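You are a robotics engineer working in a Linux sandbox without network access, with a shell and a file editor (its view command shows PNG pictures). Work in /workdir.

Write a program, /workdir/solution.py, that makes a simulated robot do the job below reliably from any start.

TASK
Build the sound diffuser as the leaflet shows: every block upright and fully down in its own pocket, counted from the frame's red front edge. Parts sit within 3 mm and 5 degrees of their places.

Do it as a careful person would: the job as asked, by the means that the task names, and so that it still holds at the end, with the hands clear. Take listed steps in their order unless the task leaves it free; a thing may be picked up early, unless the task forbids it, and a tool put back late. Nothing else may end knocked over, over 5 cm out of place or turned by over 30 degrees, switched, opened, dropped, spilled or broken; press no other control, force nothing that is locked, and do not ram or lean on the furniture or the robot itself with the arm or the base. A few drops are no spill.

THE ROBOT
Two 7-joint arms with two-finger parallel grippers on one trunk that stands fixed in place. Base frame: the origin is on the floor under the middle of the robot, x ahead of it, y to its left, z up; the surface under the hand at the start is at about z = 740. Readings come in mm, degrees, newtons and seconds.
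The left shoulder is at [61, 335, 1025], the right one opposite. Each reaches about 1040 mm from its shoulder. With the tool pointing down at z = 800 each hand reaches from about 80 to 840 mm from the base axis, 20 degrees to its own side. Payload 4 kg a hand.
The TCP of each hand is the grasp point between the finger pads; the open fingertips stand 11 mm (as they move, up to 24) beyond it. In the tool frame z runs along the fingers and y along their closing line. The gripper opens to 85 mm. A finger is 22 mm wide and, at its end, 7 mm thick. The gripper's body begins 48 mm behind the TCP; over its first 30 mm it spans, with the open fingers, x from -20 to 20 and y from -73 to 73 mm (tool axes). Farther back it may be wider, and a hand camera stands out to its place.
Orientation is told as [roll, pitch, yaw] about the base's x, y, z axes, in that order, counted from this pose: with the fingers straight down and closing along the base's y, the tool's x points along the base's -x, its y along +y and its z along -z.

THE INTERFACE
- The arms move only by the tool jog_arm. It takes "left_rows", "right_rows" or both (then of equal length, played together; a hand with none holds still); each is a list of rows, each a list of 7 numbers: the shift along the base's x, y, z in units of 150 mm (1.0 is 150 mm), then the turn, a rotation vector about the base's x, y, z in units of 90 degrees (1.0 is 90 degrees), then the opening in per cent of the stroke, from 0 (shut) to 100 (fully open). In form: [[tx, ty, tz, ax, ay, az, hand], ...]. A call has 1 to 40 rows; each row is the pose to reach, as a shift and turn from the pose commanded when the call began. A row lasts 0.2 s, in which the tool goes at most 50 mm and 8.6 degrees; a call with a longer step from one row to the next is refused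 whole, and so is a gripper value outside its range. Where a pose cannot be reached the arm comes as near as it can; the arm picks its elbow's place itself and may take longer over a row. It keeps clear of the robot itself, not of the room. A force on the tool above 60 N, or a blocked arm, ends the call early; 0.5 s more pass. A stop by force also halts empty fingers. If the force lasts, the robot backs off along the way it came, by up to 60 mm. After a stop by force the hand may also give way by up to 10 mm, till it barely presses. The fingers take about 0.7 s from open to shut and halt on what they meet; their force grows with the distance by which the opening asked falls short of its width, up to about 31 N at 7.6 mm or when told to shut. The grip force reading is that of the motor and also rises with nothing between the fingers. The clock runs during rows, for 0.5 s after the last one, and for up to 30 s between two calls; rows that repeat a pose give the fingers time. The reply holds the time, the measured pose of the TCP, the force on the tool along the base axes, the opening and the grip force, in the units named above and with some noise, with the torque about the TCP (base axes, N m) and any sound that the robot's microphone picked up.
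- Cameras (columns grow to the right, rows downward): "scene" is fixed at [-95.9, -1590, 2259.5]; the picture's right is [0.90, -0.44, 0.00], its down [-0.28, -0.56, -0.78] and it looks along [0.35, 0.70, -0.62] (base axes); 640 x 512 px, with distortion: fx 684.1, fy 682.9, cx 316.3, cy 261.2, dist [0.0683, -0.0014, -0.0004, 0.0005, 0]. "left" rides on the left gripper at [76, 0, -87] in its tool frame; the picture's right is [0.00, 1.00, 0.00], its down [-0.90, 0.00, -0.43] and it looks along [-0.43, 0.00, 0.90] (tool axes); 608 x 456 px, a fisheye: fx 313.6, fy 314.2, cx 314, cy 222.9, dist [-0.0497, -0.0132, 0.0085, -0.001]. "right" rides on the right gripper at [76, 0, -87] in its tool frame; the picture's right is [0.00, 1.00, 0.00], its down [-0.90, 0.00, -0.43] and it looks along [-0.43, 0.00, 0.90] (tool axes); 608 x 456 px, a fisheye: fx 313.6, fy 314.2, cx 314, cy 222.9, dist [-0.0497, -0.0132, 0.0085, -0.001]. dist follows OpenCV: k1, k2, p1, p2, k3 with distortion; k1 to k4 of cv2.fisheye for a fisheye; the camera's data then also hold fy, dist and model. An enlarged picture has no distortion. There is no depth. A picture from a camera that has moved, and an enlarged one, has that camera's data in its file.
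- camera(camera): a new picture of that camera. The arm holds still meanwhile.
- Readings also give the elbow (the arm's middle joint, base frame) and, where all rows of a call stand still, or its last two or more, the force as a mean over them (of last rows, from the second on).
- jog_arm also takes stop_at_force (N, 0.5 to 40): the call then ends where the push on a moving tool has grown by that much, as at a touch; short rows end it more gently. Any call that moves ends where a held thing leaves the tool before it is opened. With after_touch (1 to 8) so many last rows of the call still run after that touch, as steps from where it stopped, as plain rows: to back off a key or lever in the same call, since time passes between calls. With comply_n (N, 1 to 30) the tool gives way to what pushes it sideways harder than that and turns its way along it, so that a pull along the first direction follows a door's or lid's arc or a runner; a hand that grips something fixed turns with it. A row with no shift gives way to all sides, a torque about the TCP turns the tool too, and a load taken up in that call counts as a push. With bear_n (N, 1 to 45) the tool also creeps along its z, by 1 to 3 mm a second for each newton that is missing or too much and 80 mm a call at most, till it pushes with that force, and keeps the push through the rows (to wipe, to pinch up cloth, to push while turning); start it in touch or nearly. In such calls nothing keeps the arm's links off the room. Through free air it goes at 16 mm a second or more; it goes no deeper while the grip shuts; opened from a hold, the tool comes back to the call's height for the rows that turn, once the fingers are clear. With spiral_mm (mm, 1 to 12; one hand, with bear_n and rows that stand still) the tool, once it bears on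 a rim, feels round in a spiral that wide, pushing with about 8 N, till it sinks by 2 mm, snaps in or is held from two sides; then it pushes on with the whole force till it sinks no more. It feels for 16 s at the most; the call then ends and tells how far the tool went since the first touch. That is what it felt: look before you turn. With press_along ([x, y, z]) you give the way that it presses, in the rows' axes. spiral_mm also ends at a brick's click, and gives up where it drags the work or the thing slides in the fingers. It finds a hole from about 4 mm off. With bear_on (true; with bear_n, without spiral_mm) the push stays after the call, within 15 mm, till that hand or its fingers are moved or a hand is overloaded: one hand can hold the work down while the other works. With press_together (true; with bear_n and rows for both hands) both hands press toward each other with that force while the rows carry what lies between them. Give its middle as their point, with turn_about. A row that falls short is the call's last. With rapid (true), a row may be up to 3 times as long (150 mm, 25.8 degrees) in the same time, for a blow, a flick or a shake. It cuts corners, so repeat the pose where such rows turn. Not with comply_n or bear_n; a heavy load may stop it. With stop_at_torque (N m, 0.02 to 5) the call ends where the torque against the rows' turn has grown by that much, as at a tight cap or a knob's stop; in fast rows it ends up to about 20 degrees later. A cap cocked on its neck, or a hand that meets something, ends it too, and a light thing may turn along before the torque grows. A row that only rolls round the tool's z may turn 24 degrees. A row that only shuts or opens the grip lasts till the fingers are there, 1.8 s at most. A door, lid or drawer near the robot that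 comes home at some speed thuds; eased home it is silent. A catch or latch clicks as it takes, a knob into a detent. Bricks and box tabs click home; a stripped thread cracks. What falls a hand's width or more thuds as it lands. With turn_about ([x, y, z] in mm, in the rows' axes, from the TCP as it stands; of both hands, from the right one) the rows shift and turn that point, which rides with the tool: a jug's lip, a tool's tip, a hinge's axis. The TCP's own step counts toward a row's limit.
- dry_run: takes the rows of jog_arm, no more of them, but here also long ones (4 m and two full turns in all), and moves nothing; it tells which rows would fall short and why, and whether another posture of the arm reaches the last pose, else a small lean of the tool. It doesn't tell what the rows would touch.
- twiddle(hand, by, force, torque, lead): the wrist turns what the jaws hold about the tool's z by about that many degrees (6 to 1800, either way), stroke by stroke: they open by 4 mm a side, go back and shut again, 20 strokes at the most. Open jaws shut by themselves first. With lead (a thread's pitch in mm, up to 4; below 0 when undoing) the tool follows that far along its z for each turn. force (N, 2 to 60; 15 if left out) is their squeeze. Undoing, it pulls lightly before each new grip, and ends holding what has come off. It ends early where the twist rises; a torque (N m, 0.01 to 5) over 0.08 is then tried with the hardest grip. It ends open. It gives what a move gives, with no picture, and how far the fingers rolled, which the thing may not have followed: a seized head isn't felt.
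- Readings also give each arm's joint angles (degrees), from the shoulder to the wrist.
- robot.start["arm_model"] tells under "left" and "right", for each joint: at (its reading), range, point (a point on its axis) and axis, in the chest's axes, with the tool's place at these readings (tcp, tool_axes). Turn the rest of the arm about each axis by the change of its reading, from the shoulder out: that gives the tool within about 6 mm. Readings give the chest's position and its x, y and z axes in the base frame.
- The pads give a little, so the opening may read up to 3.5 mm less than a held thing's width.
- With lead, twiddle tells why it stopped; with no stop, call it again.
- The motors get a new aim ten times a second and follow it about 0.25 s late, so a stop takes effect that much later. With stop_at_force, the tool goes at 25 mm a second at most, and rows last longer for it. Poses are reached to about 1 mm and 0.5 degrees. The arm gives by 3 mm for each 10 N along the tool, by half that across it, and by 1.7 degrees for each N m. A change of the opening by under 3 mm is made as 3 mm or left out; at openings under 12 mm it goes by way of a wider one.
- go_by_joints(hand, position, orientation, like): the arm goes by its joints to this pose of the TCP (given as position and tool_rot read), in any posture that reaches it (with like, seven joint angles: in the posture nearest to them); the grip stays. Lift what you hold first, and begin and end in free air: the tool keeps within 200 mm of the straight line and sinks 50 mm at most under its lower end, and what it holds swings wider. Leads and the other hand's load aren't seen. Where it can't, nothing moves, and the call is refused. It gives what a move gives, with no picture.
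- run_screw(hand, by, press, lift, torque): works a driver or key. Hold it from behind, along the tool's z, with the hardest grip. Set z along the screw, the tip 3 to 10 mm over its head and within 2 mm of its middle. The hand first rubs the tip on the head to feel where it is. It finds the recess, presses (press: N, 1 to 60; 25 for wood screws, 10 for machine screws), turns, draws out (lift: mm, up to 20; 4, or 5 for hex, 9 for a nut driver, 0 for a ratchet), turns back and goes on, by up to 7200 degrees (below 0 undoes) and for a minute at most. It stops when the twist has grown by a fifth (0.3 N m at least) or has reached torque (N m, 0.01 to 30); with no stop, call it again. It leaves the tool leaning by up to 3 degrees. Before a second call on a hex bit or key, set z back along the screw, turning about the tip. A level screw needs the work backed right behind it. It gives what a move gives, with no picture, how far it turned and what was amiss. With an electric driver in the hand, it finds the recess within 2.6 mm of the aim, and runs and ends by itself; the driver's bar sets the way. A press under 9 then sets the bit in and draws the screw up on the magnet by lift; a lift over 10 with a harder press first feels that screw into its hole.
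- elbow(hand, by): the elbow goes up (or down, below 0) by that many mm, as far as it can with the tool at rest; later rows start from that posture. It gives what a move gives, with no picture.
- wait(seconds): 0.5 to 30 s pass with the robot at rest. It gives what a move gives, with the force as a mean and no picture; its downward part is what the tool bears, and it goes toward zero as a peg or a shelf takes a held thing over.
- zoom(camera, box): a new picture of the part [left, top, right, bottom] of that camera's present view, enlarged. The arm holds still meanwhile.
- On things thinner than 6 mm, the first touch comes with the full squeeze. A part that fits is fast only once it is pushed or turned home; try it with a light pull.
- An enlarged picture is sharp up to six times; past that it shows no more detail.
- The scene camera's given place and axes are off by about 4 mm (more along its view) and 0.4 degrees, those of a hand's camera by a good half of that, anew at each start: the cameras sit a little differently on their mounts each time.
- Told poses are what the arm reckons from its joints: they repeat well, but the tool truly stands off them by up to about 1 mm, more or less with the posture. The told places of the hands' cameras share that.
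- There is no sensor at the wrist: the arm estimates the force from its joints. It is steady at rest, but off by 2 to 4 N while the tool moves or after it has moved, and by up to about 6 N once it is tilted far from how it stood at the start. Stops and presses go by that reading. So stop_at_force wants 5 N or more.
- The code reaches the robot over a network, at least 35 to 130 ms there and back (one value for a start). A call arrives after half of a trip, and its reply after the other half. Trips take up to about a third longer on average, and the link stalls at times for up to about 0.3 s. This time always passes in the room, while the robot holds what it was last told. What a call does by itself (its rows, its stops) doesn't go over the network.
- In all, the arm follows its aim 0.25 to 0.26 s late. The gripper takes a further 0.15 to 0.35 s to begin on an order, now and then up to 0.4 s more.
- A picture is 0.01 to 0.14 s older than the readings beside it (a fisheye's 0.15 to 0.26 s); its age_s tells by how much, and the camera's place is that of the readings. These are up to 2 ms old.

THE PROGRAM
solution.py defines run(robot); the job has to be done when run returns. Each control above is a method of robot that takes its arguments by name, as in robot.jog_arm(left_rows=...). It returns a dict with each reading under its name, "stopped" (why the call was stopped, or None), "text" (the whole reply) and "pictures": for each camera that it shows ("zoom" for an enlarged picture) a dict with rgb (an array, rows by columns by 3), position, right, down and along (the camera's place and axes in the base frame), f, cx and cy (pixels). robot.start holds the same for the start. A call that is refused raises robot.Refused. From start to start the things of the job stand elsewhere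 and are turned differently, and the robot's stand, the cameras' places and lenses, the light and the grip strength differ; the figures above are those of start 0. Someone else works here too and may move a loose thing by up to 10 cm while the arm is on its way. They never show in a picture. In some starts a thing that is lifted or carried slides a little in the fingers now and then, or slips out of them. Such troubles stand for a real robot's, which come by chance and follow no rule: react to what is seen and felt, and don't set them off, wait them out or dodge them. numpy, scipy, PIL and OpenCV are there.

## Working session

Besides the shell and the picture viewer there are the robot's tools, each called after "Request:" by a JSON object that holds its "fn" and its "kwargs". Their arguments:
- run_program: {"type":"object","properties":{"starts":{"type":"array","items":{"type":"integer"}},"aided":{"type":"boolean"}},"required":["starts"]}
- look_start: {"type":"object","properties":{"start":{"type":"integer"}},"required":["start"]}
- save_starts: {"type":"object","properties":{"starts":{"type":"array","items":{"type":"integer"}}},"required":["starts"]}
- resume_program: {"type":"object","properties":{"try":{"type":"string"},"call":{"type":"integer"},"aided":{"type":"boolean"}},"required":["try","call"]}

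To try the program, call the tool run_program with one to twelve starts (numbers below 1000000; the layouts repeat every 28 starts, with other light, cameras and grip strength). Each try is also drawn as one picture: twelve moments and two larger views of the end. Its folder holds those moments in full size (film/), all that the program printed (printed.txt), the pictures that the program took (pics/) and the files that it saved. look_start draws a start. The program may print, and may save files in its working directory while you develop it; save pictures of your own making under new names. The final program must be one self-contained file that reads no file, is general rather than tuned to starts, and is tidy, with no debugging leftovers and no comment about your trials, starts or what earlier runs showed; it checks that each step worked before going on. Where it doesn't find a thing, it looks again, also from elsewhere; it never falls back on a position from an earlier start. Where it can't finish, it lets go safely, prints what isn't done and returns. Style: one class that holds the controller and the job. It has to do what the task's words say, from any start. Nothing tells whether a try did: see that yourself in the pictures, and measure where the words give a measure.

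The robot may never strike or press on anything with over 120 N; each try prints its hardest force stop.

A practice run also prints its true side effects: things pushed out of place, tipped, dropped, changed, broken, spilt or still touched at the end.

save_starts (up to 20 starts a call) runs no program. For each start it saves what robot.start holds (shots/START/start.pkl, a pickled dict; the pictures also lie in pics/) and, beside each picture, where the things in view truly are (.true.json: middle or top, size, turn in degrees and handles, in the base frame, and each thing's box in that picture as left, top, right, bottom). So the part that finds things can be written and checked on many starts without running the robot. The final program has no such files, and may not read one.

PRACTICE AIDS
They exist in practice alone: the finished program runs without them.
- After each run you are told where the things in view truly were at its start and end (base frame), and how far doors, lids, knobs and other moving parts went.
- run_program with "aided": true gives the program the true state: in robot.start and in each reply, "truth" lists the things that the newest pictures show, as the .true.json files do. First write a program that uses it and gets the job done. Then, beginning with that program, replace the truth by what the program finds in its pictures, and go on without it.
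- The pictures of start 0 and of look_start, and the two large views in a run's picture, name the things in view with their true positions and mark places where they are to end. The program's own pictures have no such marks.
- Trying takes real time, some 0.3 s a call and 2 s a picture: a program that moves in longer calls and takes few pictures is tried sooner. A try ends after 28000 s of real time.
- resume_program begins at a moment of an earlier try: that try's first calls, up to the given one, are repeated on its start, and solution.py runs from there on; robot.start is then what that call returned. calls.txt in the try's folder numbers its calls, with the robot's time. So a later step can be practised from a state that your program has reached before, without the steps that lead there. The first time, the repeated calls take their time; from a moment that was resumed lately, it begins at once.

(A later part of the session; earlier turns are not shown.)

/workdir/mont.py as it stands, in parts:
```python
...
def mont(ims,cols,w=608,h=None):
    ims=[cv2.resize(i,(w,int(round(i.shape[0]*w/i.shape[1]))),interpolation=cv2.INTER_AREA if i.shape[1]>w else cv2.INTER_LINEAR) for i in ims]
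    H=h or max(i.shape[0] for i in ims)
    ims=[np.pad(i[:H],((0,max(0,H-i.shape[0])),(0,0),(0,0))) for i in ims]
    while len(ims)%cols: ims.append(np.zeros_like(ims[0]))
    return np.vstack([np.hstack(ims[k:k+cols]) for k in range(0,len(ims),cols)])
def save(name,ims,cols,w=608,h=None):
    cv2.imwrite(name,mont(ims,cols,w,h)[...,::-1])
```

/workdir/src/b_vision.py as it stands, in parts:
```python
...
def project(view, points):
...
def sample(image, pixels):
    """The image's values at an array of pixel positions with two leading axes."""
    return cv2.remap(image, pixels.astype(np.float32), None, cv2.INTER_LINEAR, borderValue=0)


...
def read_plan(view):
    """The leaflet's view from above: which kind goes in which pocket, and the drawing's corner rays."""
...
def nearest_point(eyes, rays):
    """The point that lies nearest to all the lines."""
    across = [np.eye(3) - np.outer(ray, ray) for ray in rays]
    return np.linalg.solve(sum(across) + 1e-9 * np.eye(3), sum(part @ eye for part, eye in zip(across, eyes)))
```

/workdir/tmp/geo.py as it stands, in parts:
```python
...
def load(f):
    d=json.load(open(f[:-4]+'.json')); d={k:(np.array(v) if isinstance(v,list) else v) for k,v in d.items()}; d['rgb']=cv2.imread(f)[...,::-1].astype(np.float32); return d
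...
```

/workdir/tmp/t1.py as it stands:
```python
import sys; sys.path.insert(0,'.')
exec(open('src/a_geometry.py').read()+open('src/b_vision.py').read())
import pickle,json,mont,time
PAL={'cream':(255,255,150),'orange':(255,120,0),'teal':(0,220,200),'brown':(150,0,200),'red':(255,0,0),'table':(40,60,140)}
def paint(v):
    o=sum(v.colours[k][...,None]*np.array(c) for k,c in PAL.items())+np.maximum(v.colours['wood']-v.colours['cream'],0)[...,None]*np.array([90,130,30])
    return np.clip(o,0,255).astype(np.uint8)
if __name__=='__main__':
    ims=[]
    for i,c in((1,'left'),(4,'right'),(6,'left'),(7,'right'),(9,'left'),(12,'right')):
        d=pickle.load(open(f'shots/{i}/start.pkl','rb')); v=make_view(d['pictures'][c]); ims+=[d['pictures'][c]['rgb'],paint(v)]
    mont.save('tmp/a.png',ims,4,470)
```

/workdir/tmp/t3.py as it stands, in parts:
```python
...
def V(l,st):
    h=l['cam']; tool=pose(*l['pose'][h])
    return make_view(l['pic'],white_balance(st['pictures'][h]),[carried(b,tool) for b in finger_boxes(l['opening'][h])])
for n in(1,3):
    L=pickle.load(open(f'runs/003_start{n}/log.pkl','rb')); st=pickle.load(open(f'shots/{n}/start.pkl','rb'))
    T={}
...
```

```bash
cd /workdir; df -h . | tail -1; cat > tmp/t4.py <<'EOF'
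import sys; sys.path.insert(0,'.')
exec(open('tmp/t3.py').read().split("for n in(1,3)")[0])
out=[]
for n in(1,3):
    L=pickle.load(open(f'runs/003_start{n}/log.pkl','rb')); st=pickle.load(open(f'shots/{n}/start.pkl','rb'))
    vs=[V(l,st) for l in L if l['tag']=='leafz']; R=[read_plan(v) for v in vs]
    v=vs[0]; r=R[0]
    left, right, front, back = BOARD
    board = np.float32([[left, front,0], [left, back,0], [right, back,0], [right, front,0]])
    loc=r.rays@v.camera.axes
    ok,rv,tv=cv2.solvePnP(board,(loc[:,:2]/loc[:,2:]).astype(np.float32),np.eye(3),None,flags=cv2.SOLVEPNP_IPPE)
    A=v.camera.axes@cv2.Rodrigues(rv)[0]; d=v.camera.axes@tv[:,0]
    P=np.array([nearest_point([r.eye for r in R],[r.rays[k] for r in R]) for k in range(4)]); print(P, np.linalg.norm(P-np.roll(P,1,0),axis=1)); print(A,d)
    sc=np.linalg.norm(P.mean(0)-r.eye)/np.linalg.norm(d+A@board.mean(0)); print('scale',sc)
    o=r.eye+d*sc
    xs,ys=np.meshgrid(np.arange(-400,120,.7),np.arange(280,-100,-.7))
    im=sample(v.rgb,project(v,o+xs[...,None]*A[:,0]+ys[...,None]*A[:,1])).astype(np.uint8)
    for x in range(-400,120,50): cv2.line(im,(int((x+400)/.7),0),(int((x+400)/.7),600),(0,160,255)); cv2.putText(im,str(x),(int((x+400)/.7),12),0,.4,(255,0,0))
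    for y in range(-100,280,50): cv2.line(im,(0,int((280-y)/.7)),(800,int((280-y)/.7)),(0,160,255)); cv2.putText(im,str(y),(0,int((280-y)/.7)),0,.4,(255,0,0))
    out.append(im); print('origin',o)
mont.save('tmp/a.png',out,2,600)
EOF
python3 tmp/t4.py
```

```text
/dev/vda        252G  1.6G   80G   2% /
[[ 904.8  -237.54  777.64]
 [ 956.51 -237.94  858.95]
 [ 955.9  -346.86  860.05]
 [ 906.25 -347.62  777.95]] [110.09  96.36 108.92  95.95]
[[ 0.02  0.53 -0.85]
 [-1.    0.   -0.03]
 [-0.01  0.85  0.53]] [ 541.67 -422.12 -650.29]
scale 0.4514115547202491
origin [ 931.81 -292.65  820.85]
[[ 743.89 -115.92  775.92]
 [ 796.02 -122.46  856.81]
 [ 783.23 -234.54  854.23]
 [ 729.32 -226.99  772.98]] [112.06  96.46 112.84  97.8 ]
[[-0.18  0.52 -0.84]
 [-0.98 -0.07  0.17]
 [ 0.03  0.85  0.52]] [ 661.28 -126.82 -652.36]
scale 0.45604788700322585
origin [ 763.87 -174.54  816.69]
```

View /workdir/tmp/a.png

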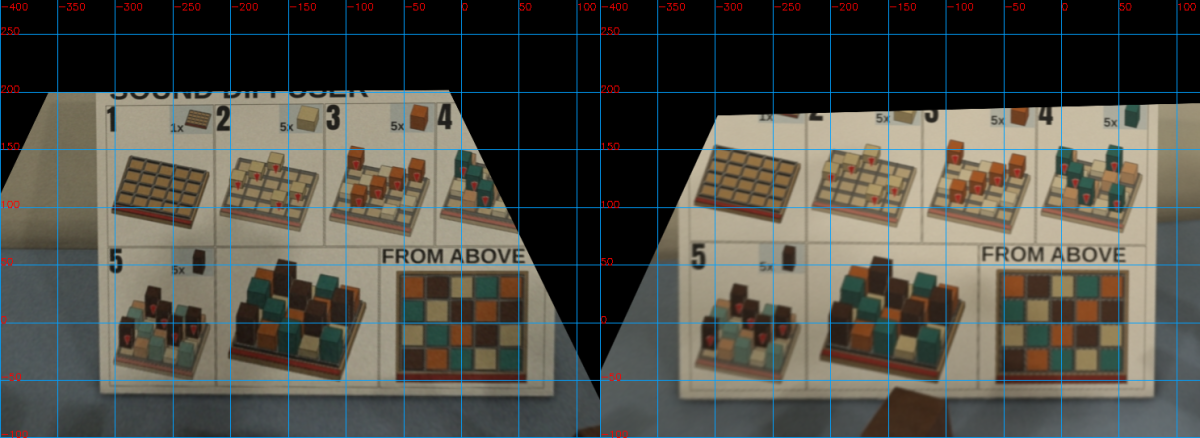

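```bash
cd /workdir && cat src/a_geometry.py
```

```text
"""Builds the sound diffuser that the leaflet shows.

Lengths are in mm and angles in degrees, in the robot's base frame unless a name says otherwise.
"""
import itertools
from types import SimpleNamespace

import cv2
import numpy as np
from scipy.ndimage import gaussian_filter1d, maximum_filter
from scipy.spatial.transform import Rotation

TABLE = 740.0
UP = np.array([0.0, 0.0, 1.0])

# The kit. The kinds are listed in the order of the leaflet's steps.
HEIGHTS = {"cream": 34.0, "orange": 56.0, "teal": 78.0, "brown": 100.0}
SIDE = 40.0
ROUNDING = 0.9
COLUMNS, ROWS = 5, 4
CELLS = list(itertools.product(range(COLUMNS), range(ROWS)))
PITCH = 46.0
POCKET = 41.2
FLOOR, SHOULDER, RIM = 18.0, 28.0, 30.0  # of a pocket, above the table
BOARD = (-123.0, 123.0, -114.0, 100.0)  # left, right, front, back, from the middle of the grid
RED_EDGE = (-121.5, 121.5, -112.5, -97.5)

# The robot.
HANDS = {"left": 1, "right": -1}
TOOL_AT_ZERO = np.diag([-1.0, 1.0, -1.0])
STROKE = 85.0


# ---------------------------------------------------------------- geometry

def turned(vector):
    return Rotation.from_rotvec(vector, degrees=True).as_matrix()


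def turn_between(start, end):
    return Rotation.from_matrix(end @ start.T).as_rotvec(degrees=True)


def unit(vectors):
    return vectors / np.maximum(np.linalg.norm(vectors, axis=-1, keepdims=True), 1e-9)


def wrapped(angle):
    return (angle + 180.0) % 360.0 - 180.0


def bearing(vector):
    return np.degrees(np.arctan2(vector[1], vector[0]))


def level(heading):
    return np.array([np.cos(np.radians(heading)), np.sin(np.radians(heading)), 0.0])


def attitude(heading, lean):
    """Tool axes with the fingers leaning towards the heading and the camera on that side."""
    return turned(UP * heading) @ turned([0.0, -lean, 0.0]) @ np.diag([1.0, -1.0, -1.0])


def pose(centre, axes, **more):
    return SimpleNamespace(centre=np.array(centre, float), axes=np.array(axes, float), **more)


def changed(thing, **changes):
    return SimpleNamespace(**{**vars(thing), **changes})


def carried(thing, by):
    """A thing given in the coordinates of a pose, in the coordinates which that pose is given in."""
    return changed(thing, centre=by.centre + by.axes @ thing.centre, axes=by.axes @ thing.axes)


def relative(thing, to):
    return changed(thing, centre=(thing.centre - to.centre) @ to.axes, axes=to.axes.T @ thing.axes)


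def slab(*spans):
    """A box along its owner's axes, from three (low, high) pairs."""
    spans = np.array(spans, float)
    return pose(spans.mean(1), np.eye(3), half=np.abs(spans[:, 1] - spans[:, 0]) / 2)


def block_at(kind, centre, axes):
    return pose(centre, axes, half=np.array([SIDE, SIDE, HEIGHTS[kind]]) / 2, kind=kind)


def corners(box):
    return box.centre + (np.array(list(itertools.product((-1, 1), repeat=3))) * box.half) @ box.axes.T


def top_of(box):
    return corners(box)[:, 2].max()


def tilt_of(block):
    return np.degrees(np.arccos(min(1.0, abs(block.axes[2, 2]))))


def skin(box, spacing):
    """Points all over the faces of a box."""
    steps = [np.linspace(-1, 1, int(np.ceil(2 * half / spacing)) + 1) for half in box.half]
    grid = np.stack(np.meshgrid(*steps), -1).reshape(-1, 3)
    return box.centre + (grid[np.abs(grid).max(1) == 1] * box.half) @ box.axes.T


def clearance(points, boxes):
    """The least distance of the points from the boxes, below zero where one lies inside."""
    least = 1000.0
    for box in boxes:
        out = np.abs((points - box.centre) @ box.axes) - box.half
        least = min(least, (np.linalg.norm(np.maximum(out, 0), axis=1) + np.minimum(out.max(1), 0)).min())
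    return least


def hidden(points, eye, boxes):
    """Which of the points a box hides from the eye."""
    result = np.zeros(len(points), bool)
    rays = points - eye
    for box in boxes:
        origin, steps = (eye - box.centre) @ box.axes, rays @ box.axes
        steps = np.where(np.abs(steps) < 1e-9, 1e-9, steps)
        low, high = (-box.half - origin) / steps, (box.half - origin) / steps
        enter, leave = np.minimum(low, high).max(1), np.maximum(low, high).min(1)
        result |= (enter < leave) & (leave > 0) & (enter < 0.995)
    return result


def pocket_middle(cell):
    """The middle of a pocket's floor in the frame's coordinates; row 0 lies at the red edge."""
    return np.array([(cell[0] - (COLUMNS - 1) / 2) * PITCH, (cell[1] - (ROWS - 1) / 2) * PITCH, FLOOR])


def seated(kind, cell, frame):
    return carried(block_at(kind, pocket_middle(cell) + UP * HEIGHTS[kind] / 2, np.eye(3)), frame)


def frame_boxes(frame):
    """The board and the grid of walls."""
    wide, deep = COLUMNS * PITCH - POCKET / 2 - PITCH * 2, ROWS * PITCH - POCKET / 2 - PITCH * 1.5
    return [carried(slab(BOARD[:2], BOARD[2:], (0, FLOOR)), frame),
            carried(slab((-wide, wide), (-deep, deep), (0, RIM)), frame)]


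def fingertip(opening):
    """How far the fingertips stand beyond the TCP; the fingers swing on links."""
    return np.sqrt(57.15 ** 2 - (opening / 2 - 4.9) ** 2) - 32.7


def finger_boxes(opening):
    tip, inner = fingertip(opening), opening / 2
    boxes = [slab((-20, 20), (-46, 46), (-100, -58))]
    for side in (-1, 1):
        boxes += [slab((-11, 11), (side * inner, side * (inner + 9)), (tip - 37, tip)),
                  slab((-14, 14), (side * (inner + 1), side * (inner + 17)), (tip - 46, tip - 33)),
                  slab((-14, 14), (side * inner, side * (inner + 32)), (tip - 58, tip - 43)),
                  slab((-20, 20), (side * min(inner, 14), side * (59 + inner / 3)), (-95, tip - 54))]
    return boxes


def hand_boxes(opening):
    """The fingers, the wrist, the box at its back and the two camera housings, in tool coordinates."""
    return finger_boxes(opening) + [
        slab((-39, 39), (-39, 39), (-220, -82)), slab((-57, -30), (-14, 14), (-120, -79)),
        slab((35, 100), (-14, 14), (-125, -82)), slab((35, 78), (-46, 46), (-180, -122))]
```

```bash
cd /workdir && cat src/b_vision.py
```

```text
# ---------------------------------------------------------------- pictures

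def ramp(values, start, end):
    return np.clip((values - start) / (end - start), 0.0, 1.0)


def colour_classes(rgb):
    """How much each pixel looks like each material, from 0 to 1, by its chromaticity and brightness."""
    logs = np.log(rgb + 4.0)
    redness, yellowness = logs[..., 0] - logs[..., 1], logs[..., 1] - logs[..., 2]
    value = rgb.max(-1)
    hue, strength = np.degrees(np.arctan2(yellowness, redness)), np.hypot(redness, yellowness)
    woody = ramp(hue, 44, 51) * ramp(hue, 92, 82) * ramp(redness, 0.48, 0.40) * ramp(yellowness, 0.85, 0.7)
    rusty = ramp(hue, 14, 22) * ramp(hue, 68, 62)
    vivid = strength + 0.3 * np.log((value + 4.0) / 100.0)
    teal = ramp(-redness, 0.17, 0.27) * ramp(yellowness + 0.6 * redness, 0.16, 0.06) * ramp(value, 12, 20)
    return {
        "cream": woody * ramp(strength, 0.13, 0.2) * ramp(strength, 0.62, 0.46) * ramp(value, 55, 80),
        "orange": rusty * ramp(redness, 0.36, 0.44) * ramp(vivid, 0.52, 0.66),
        "teal": teal,
        "brown": (ramp(hue, 5, 15) * ramp(hue, 53, 46) * ramp(redness, 0.12, 0.2) * ramp(vivid, 0.66, 0.52)
                  * ramp(value, 12, 20)),
        "wood": woody * ramp(strength, 0.2, 0.32) * ramp(value, 30, 50),
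        "red": ramp(hue, 28, 21) * ramp(hue, -15, -5) * ramp(redness, 0.4, 0.55) * ramp(value, 45, 65),
        "table": ramp(yellowness, 0.14, 0.08) * ramp(redness, 0.11, 0.05) * (1 - teal) * ramp(value, 35, 55),
    }


def white_balance(picture):
    """Gains that take a camera's colour cast out, judged by the blue-grey table."""
    rgb = cv2.blur(picture["rgb"].astype(np.float32), (5, 5)).reshape(-1, 3)
    logs = np.log(rgb + 4.0)
    table = (rgb.min(1) > 50) & (logs[:, 0] - logs[:, 2] < 0.15) & (np.abs(logs[:, 0] - logs[:, 1]) < 0.2)
    if table.mean() < 0.05:
        return np.ones(3)
    return np.exp(np.array([-0.07, 0.0, 0.025]) - np.median(logs[table] - logs[table, 1:2], 0))


def make_view(picture, gains, cover):
    """A picture ready for measuring; cover holds the boxes of the hand that are in its way."""
    rgb = cv2.GaussianBlur((picture["rgb"] * gains).astype(np.float32), (0, 0), 0.7)
    told = pose(picture["position"], np.column_stack([picture[key] for key in ("right", "down", "along")]))
    told.axes = Rotation.from_matrix(told.axes).as_matrix()
    return SimpleNamespace(
        rgb=rgb, colours=colour_classes(cv2.GaussianBlur(rgb, (0, 0), 0.7)), told=told, camera=told,
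        focal=np.array([picture["f"], picture.get("fy", picture["f"])]),
        middle=np.array([picture["cx"], picture["cy"]]) - 0.5,
        fisheye=picture["dist"] if picture.get("model") == "fisheye" else None, cover=cover)


def project(view, points):
    local = (points - view.camera.centre) @ view.camera.axes
    flat, depth = local[..., :2], local[..., 2:]
    if view.fisheye is None:
        return view.middle + view.focal * flat / np.maximum(depth, 1e-3)
    radius = np.maximum(np.linalg.norm(flat, axis=-1, keepdims=True), 1e-6)
    angle = np.arctan2(radius, depth)
    bent = angle * np.polyval([*view.fisheye[::-1], 1.0], np.minimum(angle, 1.3) ** 2)
    return view.middle + view.focal * flat * bent / radius


def in_picture(view, points, margin=3):
    pixels = project(view, points)
    inside = ((pixels > margin) & (pixels < np.array(view.rgb.shape[1::-1]) - 1 - margin)).all(-1)
    return inside & (unit(points - view.camera.centre) @ view.camera.axes[:, 2] > 0.55)


def sample(image, pixels):
    """The image's values at an array of pixel positions with two leading axes."""
    return cv2.remap(image, pixels.astype(np.float32), None, cv2.INTER_LINEAR, borderValue=0)


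# ---------------------------------------------------------------- fitting outlines

def edges_of(points, along, outward, colour):
    """Edge points that have the colour on their inner side."""
    return SimpleNamespace(points=points, along=np.broadcast_to(along, points.shape),
                           outward=np.broadcast_to(outward, points.shape), colour=colour)


def box_outline(box, eye, colour, spacing=4.0, rounding=ROUNDING):
    """The outline that a box with rounded edges shows to the eye."""
    core = box.half - rounding
    local = (eye - box.centre) @ box.axes
    parts = []
    for axis in range(3):
        first, second = (axis + 1) % 3, (axis + 2) % 3
        for one, two in itertools.product((-1, 1), repeat=2):
            if (one * local[first] > core[first]) == (two * local[second] > core[second]):
                continue
            steps = np.linspace(-1, 1, max(3, int(2 * core[axis] / spacing))) * (core[axis] - 3)
            out = one * box.axes[:, first] * core[first] + two * box.axes[:, second] * core[second]
            points = box.centre + out + steps[:, None] * box.axes[:, axis]
            normal = unit(np.cross(box.axes[:, axis], points[0] - eye))
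            normal *= np.sign(normal @ out)
            parts.append(edges_of(points + rounding * normal, box.axes[:, axis], normal, colour))
    return parts


def frame_outline(frame, eye, filled):
    """The edges of the board, of the empty pockets' floors and of the seated blocks."""
    local = (eye - frame.centre) @ frame.axes
    parts = box_outline(frame_boxes(frame)[0], eye, "wood", spacing=8.0, rounding=1.2)
    grid = frame_boxes(frame)[1]
    parts = [only(part, ~hidden(part.points, eye, [changed(grid, half=grid.half + 2)])) for part in parts]
    steps = np.linspace(-14, 14, 6)[:, None]
    for cell in CELLS:
        if cell in filled:
            parts += box_outline(seated(filled[cell], cell, frame), eye, filled[cell], spacing=6.0)
            continue
        middle = pocket_middle(cell)
        for side in np.array([[1.0, 0, 0], [0, 1, 0], [-1, 0, 0], [0, -1, 0]]):
            slope = ((local - middle) @ side - POCKET / 2) / (local[2] - SHOULDER)
            if slope < 0.5:
                point = middle + side * POCKET / 2 + UP * (SHOULDER - FLOOR) * (slope > 0)
                along = np.cross(UP, side)
                points = frame.centre + (point + steps * along) @ frame.axes.T
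                parts.append(edges_of(points, frame.axes @ along, frame.axes @ side, "wood"))
    return parts


def only(edges, keep):
    return changed(edges, points=edges.points[keep], along=edges.along[keep], outward=edges.outward[keep])


def trace(view, parts, reach, blockers):
    """Seeks the picture's edges across the expected ones.

    Each row of the result is a visible point with the plane through the eye in which its edge was found.
    """
    eye = view.camera.centre
    points, along, outward = (np.concatenate([getattr(part, key) for part in parts])
                              for key in ("points", "along", "outward"))
    colours = np.concatenate([[part.colour] * len(part.points) for part in parts])
    across = unit(np.cross(along, points - eye))
    across *= np.sign((across * outward).sum(1))[:, None]
    pixel = 1 / np.maximum(np.linalg.norm(project(view, points + across) - project(view, points), axis=1), 1e-3)
    seen = in_picture(view, points, 5) & ~hidden(points - across * 1.5 * pixel[:, None], eye, blockers)
    seen &= ~hidden(points, eye, [changed(box, half=box.half + 1.5) for box in view.cover])
    points, along, across, pixel, colours = points[seen], along[seen], across[seen], pixel[seen], colours[seen]
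    if not len(points):
        return np.zeros((0, 9))

    step = np.maximum(0.6 * pixel, reach / 12)
    offsets = step[:, None] * np.arange(-18, 19)
    profile, own = 0.0, np.zeros(offsets.shape)
    for shift in (-1.3, 0.0, 1.3):
        pixels = project(view, (points + shift * along)[:, None] + offsets[..., None] * across[:, None])
        profile = profile + sample(view.rgb, pixels) / 3
        for colour in set(colours):
            rows = colours == colour
            own[rows] += sample(view.colours[colour], pixels[rows]) / 3
    slope = np.linalg.norm(gaussian_filter1d(profile, 1.0, axis=1, order=1), axis=2)
    contrast = 4 * slope / (gaussian_filter1d(profile.max(2), 3.0, axis=1) + 25)
    inner = (np.roll(own, 3, axis=1) + np.roll(own, 5, axis=1)) / 2
    outer = (np.roll(own, -3, axis=1) + np.roll(own, -5, axis=1)) / 2
    limit = np.maximum(reach, 1.8 * pixel)[:, None]
    peak = (slope >= np.roll(slope, 1, axis=1)) & (slope > np.roll(slope, -1, axis=1)) & (np.abs(offsets) <= limit)
    score = peak * np.sqrt(contrast) * np.maximum(inner - 0.85 * outer, 0) * (1 - 0.4 * (offsets / limit) ** 2)
    rows, best = np.arange(len(points)), np.clip(score.argmax(1), 1, 35)
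    before, at, after = slope[rows, best - 1], slope[rows, best], slope[rows, best + 1]
    found = offsets[rows, best] + step * np.clip((before - after) / (2 * (before - 2 * at + after) - 1e-6), -1, 1)
    normals = unit(np.cross(along, points + found[:, None] * across - eye))
    misses = (normals * (eye - points)).sum(1)
    return np.column_stack([points, normals, misses, np.maximum(0.3, 0.6 * pixel), ramp(score[rows, best], 0.08, 0.25)])


def twist_rows(traced, about):
    """How each traced point moves across its edge with a shift and a turn about a point."""
    return np.column_stack([traced[:, 3:6], np.radians(np.cross(traced[:, :3] - about, traced[:, 3:6]))])


def twisted(thing, twist):
    return changed(thing, centre=thing.centre + twist[:3], axes=turned(twist[3:]) @ thing.axes)


def robust_step(rows, traced, reach, offset, spread):
    """Least squares that ignores stray edges, with a prior that draws the offset back to zero.

    Returns the step and the standard errors. Neighbouring points err alike, so each counts for a quarter.
    """
    misses, noise, trust = traced[:, 6:].T
    step = np.zeros(rows.shape[1])
    for scale in (reach / 2, reach / 3, reach / 5, reach / 8):
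        width = np.maximum(scale, noise)
        weights = 0.25 * trust / noise ** 2 / (1 + ((misses - rows @ step) / width) ** 2) ** 2
        normal = rows.T @ (rows * weights[:, None]) + np.diag(spread ** -2.0)
        step = np.linalg.solve(normal, rows.T @ (weights * misses) - offset / spread ** 2)
    return step, np.sqrt(np.diag(np.linalg.inv(normal)))


def fit(thing, outline, views, blockers, spread, reaches=(6, 3, 1.5), basis=np.eye(3)):
    """Moves a thing till its outline lies on the pictures' edges.

    spread tells how far it may shift along and turn about the axes of basis. The result also holds the
    number of visible points, the share of them that found their edge, and the standard errors.
    """
    spread, offset = np.maximum(np.array(spread, float), 1e-3), np.zeros(6)
    to_base = np.kron(np.eye(2), basis)
    for reach in reaches:
        traced = np.concatenate([trace(view, outline(thing, view.camera.centre), reach, blockers(thing))
                                 for view in views])
        rows = twist_rows(traced, thing.centre) @ to_base
        step, errors = robust_step(rows, traced, reach, offset, spread)
        thing, offset = twisted(thing, to_base @ step), offset + step
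    hits = traced[:, 8] * (np.abs(traced[:, 6] - rows @ step) < 2 * traced[:, 7])
    return changed(thing, visible=len(hits), support=hits.sum() / max(len(hits), 1), errors=errors)


def fit_block(block, views, others, spread=(20, 20, 0, 0, 0, 20), **options):
    return fit(block, lambda box, eye: box_outline(box, eye, block.kind), views, lambda _: others, spread, **options)


def fit_frame(frame, filled, views, others, spread=(20, 20, 0, 0, 0, 10), **options):
    def blockers(moved):
        return others + [seated(kind, cell, moved) for cell, kind in filled.items()]
    return fit(frame, lambda moved, eye: frame_outline(moved, eye, filled), views, blockers, spread, **options)


def fit_mount(frame, views):
    """Finds how a camera truly sits on its hand, from views of the empty frame taken in several attitudes."""
    mount, offset = pose(np.zeros(3), np.eye(3)), np.zeros(12)
    spread = np.array([2.5] * 3 + [0.3] * 3 + [20, 20, 0.5, 0.03, 0.03, 10])
    for reach in (8, 5, 3, 1.5, 1.5):
        rows, traces = [], []
        for view in views:
            view.camera = carried(mount, view.told)
            traced = trace(view, frame_outline(frame, view.camera.centre, {}), reach, [])
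            traced[:, 8] *= min(1.0, 40 / max(traced[:, 8].sum(), 1))
            rows.append(np.column_stack([-twist_rows(traced, view.camera.centre) @ np.kron(np.eye(2), view.told.axes),
                                         twist_rows(traced, frame.centre)]))
            traces.append(traced)
        step, _ = robust_step(np.concatenate(rows), np.concatenate(traces), max(reach, 5), offset, spread)
        mount, frame, offset = twisted(mount, step[:6]), twisted(frame, step[6:]), offset + step
    return mount


# ---------------------------------------------------------------- searching the table

def table_grid(area, spacing):
    xs, ys = np.arange(area[0], area[1], spacing), np.arange(area[2], area[3], spacing)
    return np.stack(np.meshgrid(xs, ys, [TABLE], indexing="ij"), -1)[:, :, 0]


def mapped(views, grid, heights, images):
    """The sum of what all views show at the grid's points, lifted to each of the heights."""
    total = 0.0
    for view, height in itertools.product(views, heights):
        points = grid + UP * height
        steep = ramp(-unit(points - view.camera.centre)[..., 2], 0.45, 0.8)
        total = total + sample(np.dstack(images(view.colours)), project(view, points)) * steep[..., None]
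    return (total / len(heights)).astype(np.float32)


def stencil(rectangle, heading, spacing):
    """A filter kernel that averages over a turned rectangle (left, right, front, back)."""
    size = int(np.hypot(np.abs(rectangle[:2]).max(), np.abs(rectangle[2:]).max()) / spacing) + 1
    steps = np.arange(-size, size + 1) * spacing
    local = np.stack(np.meshgrid(steps, steps, indexing="ij"), -1) @ turned(UP * heading)[:2, :2]
    inside = np.minimum(local - rectangle[::2], rectangle[1::2] - local).min(-1)
    kernel = ramp(inside, -spacing / 2, spacing / 2).astype(np.float32)
    return kernel / kernel.sum()


def averaged(image, rectangle, heading, spacing):
    return cv2.filter2D(image, -1, stencil(np.array(rectangle), heading, spacing), borderType=cv2.BORDER_CONSTANT)


def peaks(scores, headings, grid, least, apart):
    """Places and headings of the score's peaks, the best first."""
    scores = np.array(scores)
    best = scores.max(0)
    spots = np.argwhere((best == maximum_filter(best, apart)) & (best > least))
    return [(grid[i, j], headings[scores[:, i, j].argmax()]) for i, j in sorted(spots, key=lambda s: -best[tuple(s)])]


def find_frame(views, area, filled):
    """The frame, known by its red edge beside a board that hides the table; None if it isn't seen."""
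    spacing, headings = 4.0, np.arange(0, 360, 3.0)
    grid = table_grid(area, spacing)
    red, bare, wood = np.moveaxis(mapped(views, grid, [FLOOR], lambda c: [c["red"], c["table"], c["wood"]]), -1, 0)
    total = red + bare + wood + 0.3
    scores = [averaged(red / total, RED_EDGE, heading, spacing)
              + averaged((0.5 * wood - bare) / total, BOARD, heading, spacing) for heading in headings]
    fits = [fit_frame(pose(centre, turned(UP * heading)), filled, views, [], reaches=(12, 8, 4, 3))
            for centre, heading in peaks(scores, headings, grid, 0.15, 15)[:3]]
    fits = [frame for frame in fits if frame.visible > 100 and frame.support > 0.3]
    return max(fits, key=lambda frame: frame.support, default=None)


def block_guesses(views, area, kind, lying):
    """Places on the table where the views' colours suit a standing or a lying block."""
    spacing, length = 3.0, HEIGHTS[kind] if lying else SIDE
    height = SIDE if lying else HEIGHTS[kind]
    grid = table_grid(area, spacing)
    own, bare = np.moveaxis(mapped(views, grid, [height, height, height / 2, 2],
                                   lambda c: [c[kind], c["table"]]), -1, 0)
    share = own / (own + bare + 0.25)
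    shape, headings = np.array([-length, length, -SIDE, SIDE]) / 2, np.arange(0, 180 if lying else 90, 9.0)
    scores = [1.6 * averaged(share, shape, heading, spacing)
              - 0.9 * averaged(share, shape + [-8, 8, -8, 8], heading, spacing) for heading in headings]
    stance = turned([0, 90, 0]) if lying else np.eye(3)
    return [block_at(kind, centre + UP * height / 2, turned(UP * heading) @ stance)
            for centre, heading in peaks(scores, headings, grid, 0.5, 9)[:20]]


def overlapping(block, boxes):
    return clearance(skin(changed(block, half=block.half - 4), 10), boxes) < 0


def find_blocks(views, area, kinds, known, lying=False):
    """The blocks on the table that the views show, besides the known boxes."""
    guesses = [guess for kind in kinds for stance in {False, lying} for guess in block_guesses(views, area, kind, stance)
               if not overlapping(guess, known)]
    found = []
    for least in (0.7, 0.55, 0.45):
        guesses = [fit_block(guess, views, known + found) for guess in guesses if not overlapping(guess, found)]
        for guess in sorted(guesses, key=lambda block: -block.support):
            if guess.support > least and guess.visible > 25 and not overlapping(guess, known + found):
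                found.append(guess)
    return found


# ---------------------------------------------------------------- the leaflet

def quadrilaterals(view):
    """The four-cornered drawings on the paper in a picture without distortion, as clockwise pixel corners."""
    grey = view.rgb[..., 2]
    paper = cv2.blur(cv2.dilate(cv2.medianBlur(grey, 5), np.ones((61, 61), np.uint8)), (61, 61))
    for share, thin in itertools.product((0.8, 0.7, 0.6), (7, 13)):
        ink = (grey < share * paper).astype(np.uint8)
        ink = cv2.morphologyEx(ink, cv2.MORPH_OPEN, np.ones((thin, thin), np.uint8))
        ink = cv2.morphologyEx(ink, cv2.MORPH_CLOSE, np.ones((3, 3), np.uint8))
        for contour in cv2.findContours(ink, cv2.RETR_LIST, cv2.CHAIN_APPROX_NONE)[0]:
            hull = cv2.convexHull(contour)
            quad = cv2.approxPolyDP(hull, 0.03 * cv2.arcLength(hull, True), True)
            if len(quad) == 4 and cv2.contourArea(quad) > max(3000, 0.9 * cv2.contourArea(hull)):
                yield quad[:, 0].astype(np.float32)


def read_plan(view):
    """The leaflet's view from above: which kind goes in which pocket, and the drawing's corner rays."""
    left, right, front, back = BOARD
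    board = np.float32([[left, front], [left, back], [right, back], [right, front]])
    patch = np.stack(np.meshgrid(*[np.linspace(-12, 12, 5)] * 2), -1).reshape(-1, 2)
    spots = np.array([pocket_middle(cell)[:2] + patch for cell in CELLS])
    edge = np.column_stack([np.linspace(-110, 110, 25), np.full(25, np.mean(RED_EDGE[2:]))])[None]
    kinds, best = list(HEIGHTS), None
    for quad, quarter in itertools.product(quadrilaterals(view), range(4)):
        quad = np.roll(quad, quarter, axis=0)
        mapping = cv2.getPerspectiveTransform(board, quad)
        red = sample(view.colours["red"], cv2.perspectiveTransform(edge, mapping)).mean()
        pixels = cv2.perspectiveTransform(spots, mapping)
        votes = np.array([sample(view.colours[kind], pixels).mean(1) for kind in kinds])
        ranked = np.sort(votes, axis=0)
        sureness = min(red, (ranked[-1] - ranked[-2]).min())
        if sureness > 0.25 and (best is None or sureness > best.sureness):
            rays = unit(np.column_stack([(quad - view.middle) / view.focal, np.ones(4)]) @ view.camera.axes.T)
            best = SimpleNamespace(plan={cell: kinds[index] for cell, index in zip(CELLS, votes.argmax(0))},
                                   sureness=sureness, eye=view.camera.centre, rays=rays)
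    return best


def nearest_point(eyes, rays):
    """The point that lies nearest to all the lines."""
    across = [np.eye(3) - np.outer(ray, ray) for ray in rays]
    return np.linalg.solve(sum(across) + 1e-9 * np.eye(3), sum(part @ eye for part, eye in zip(across, eyes)))
```

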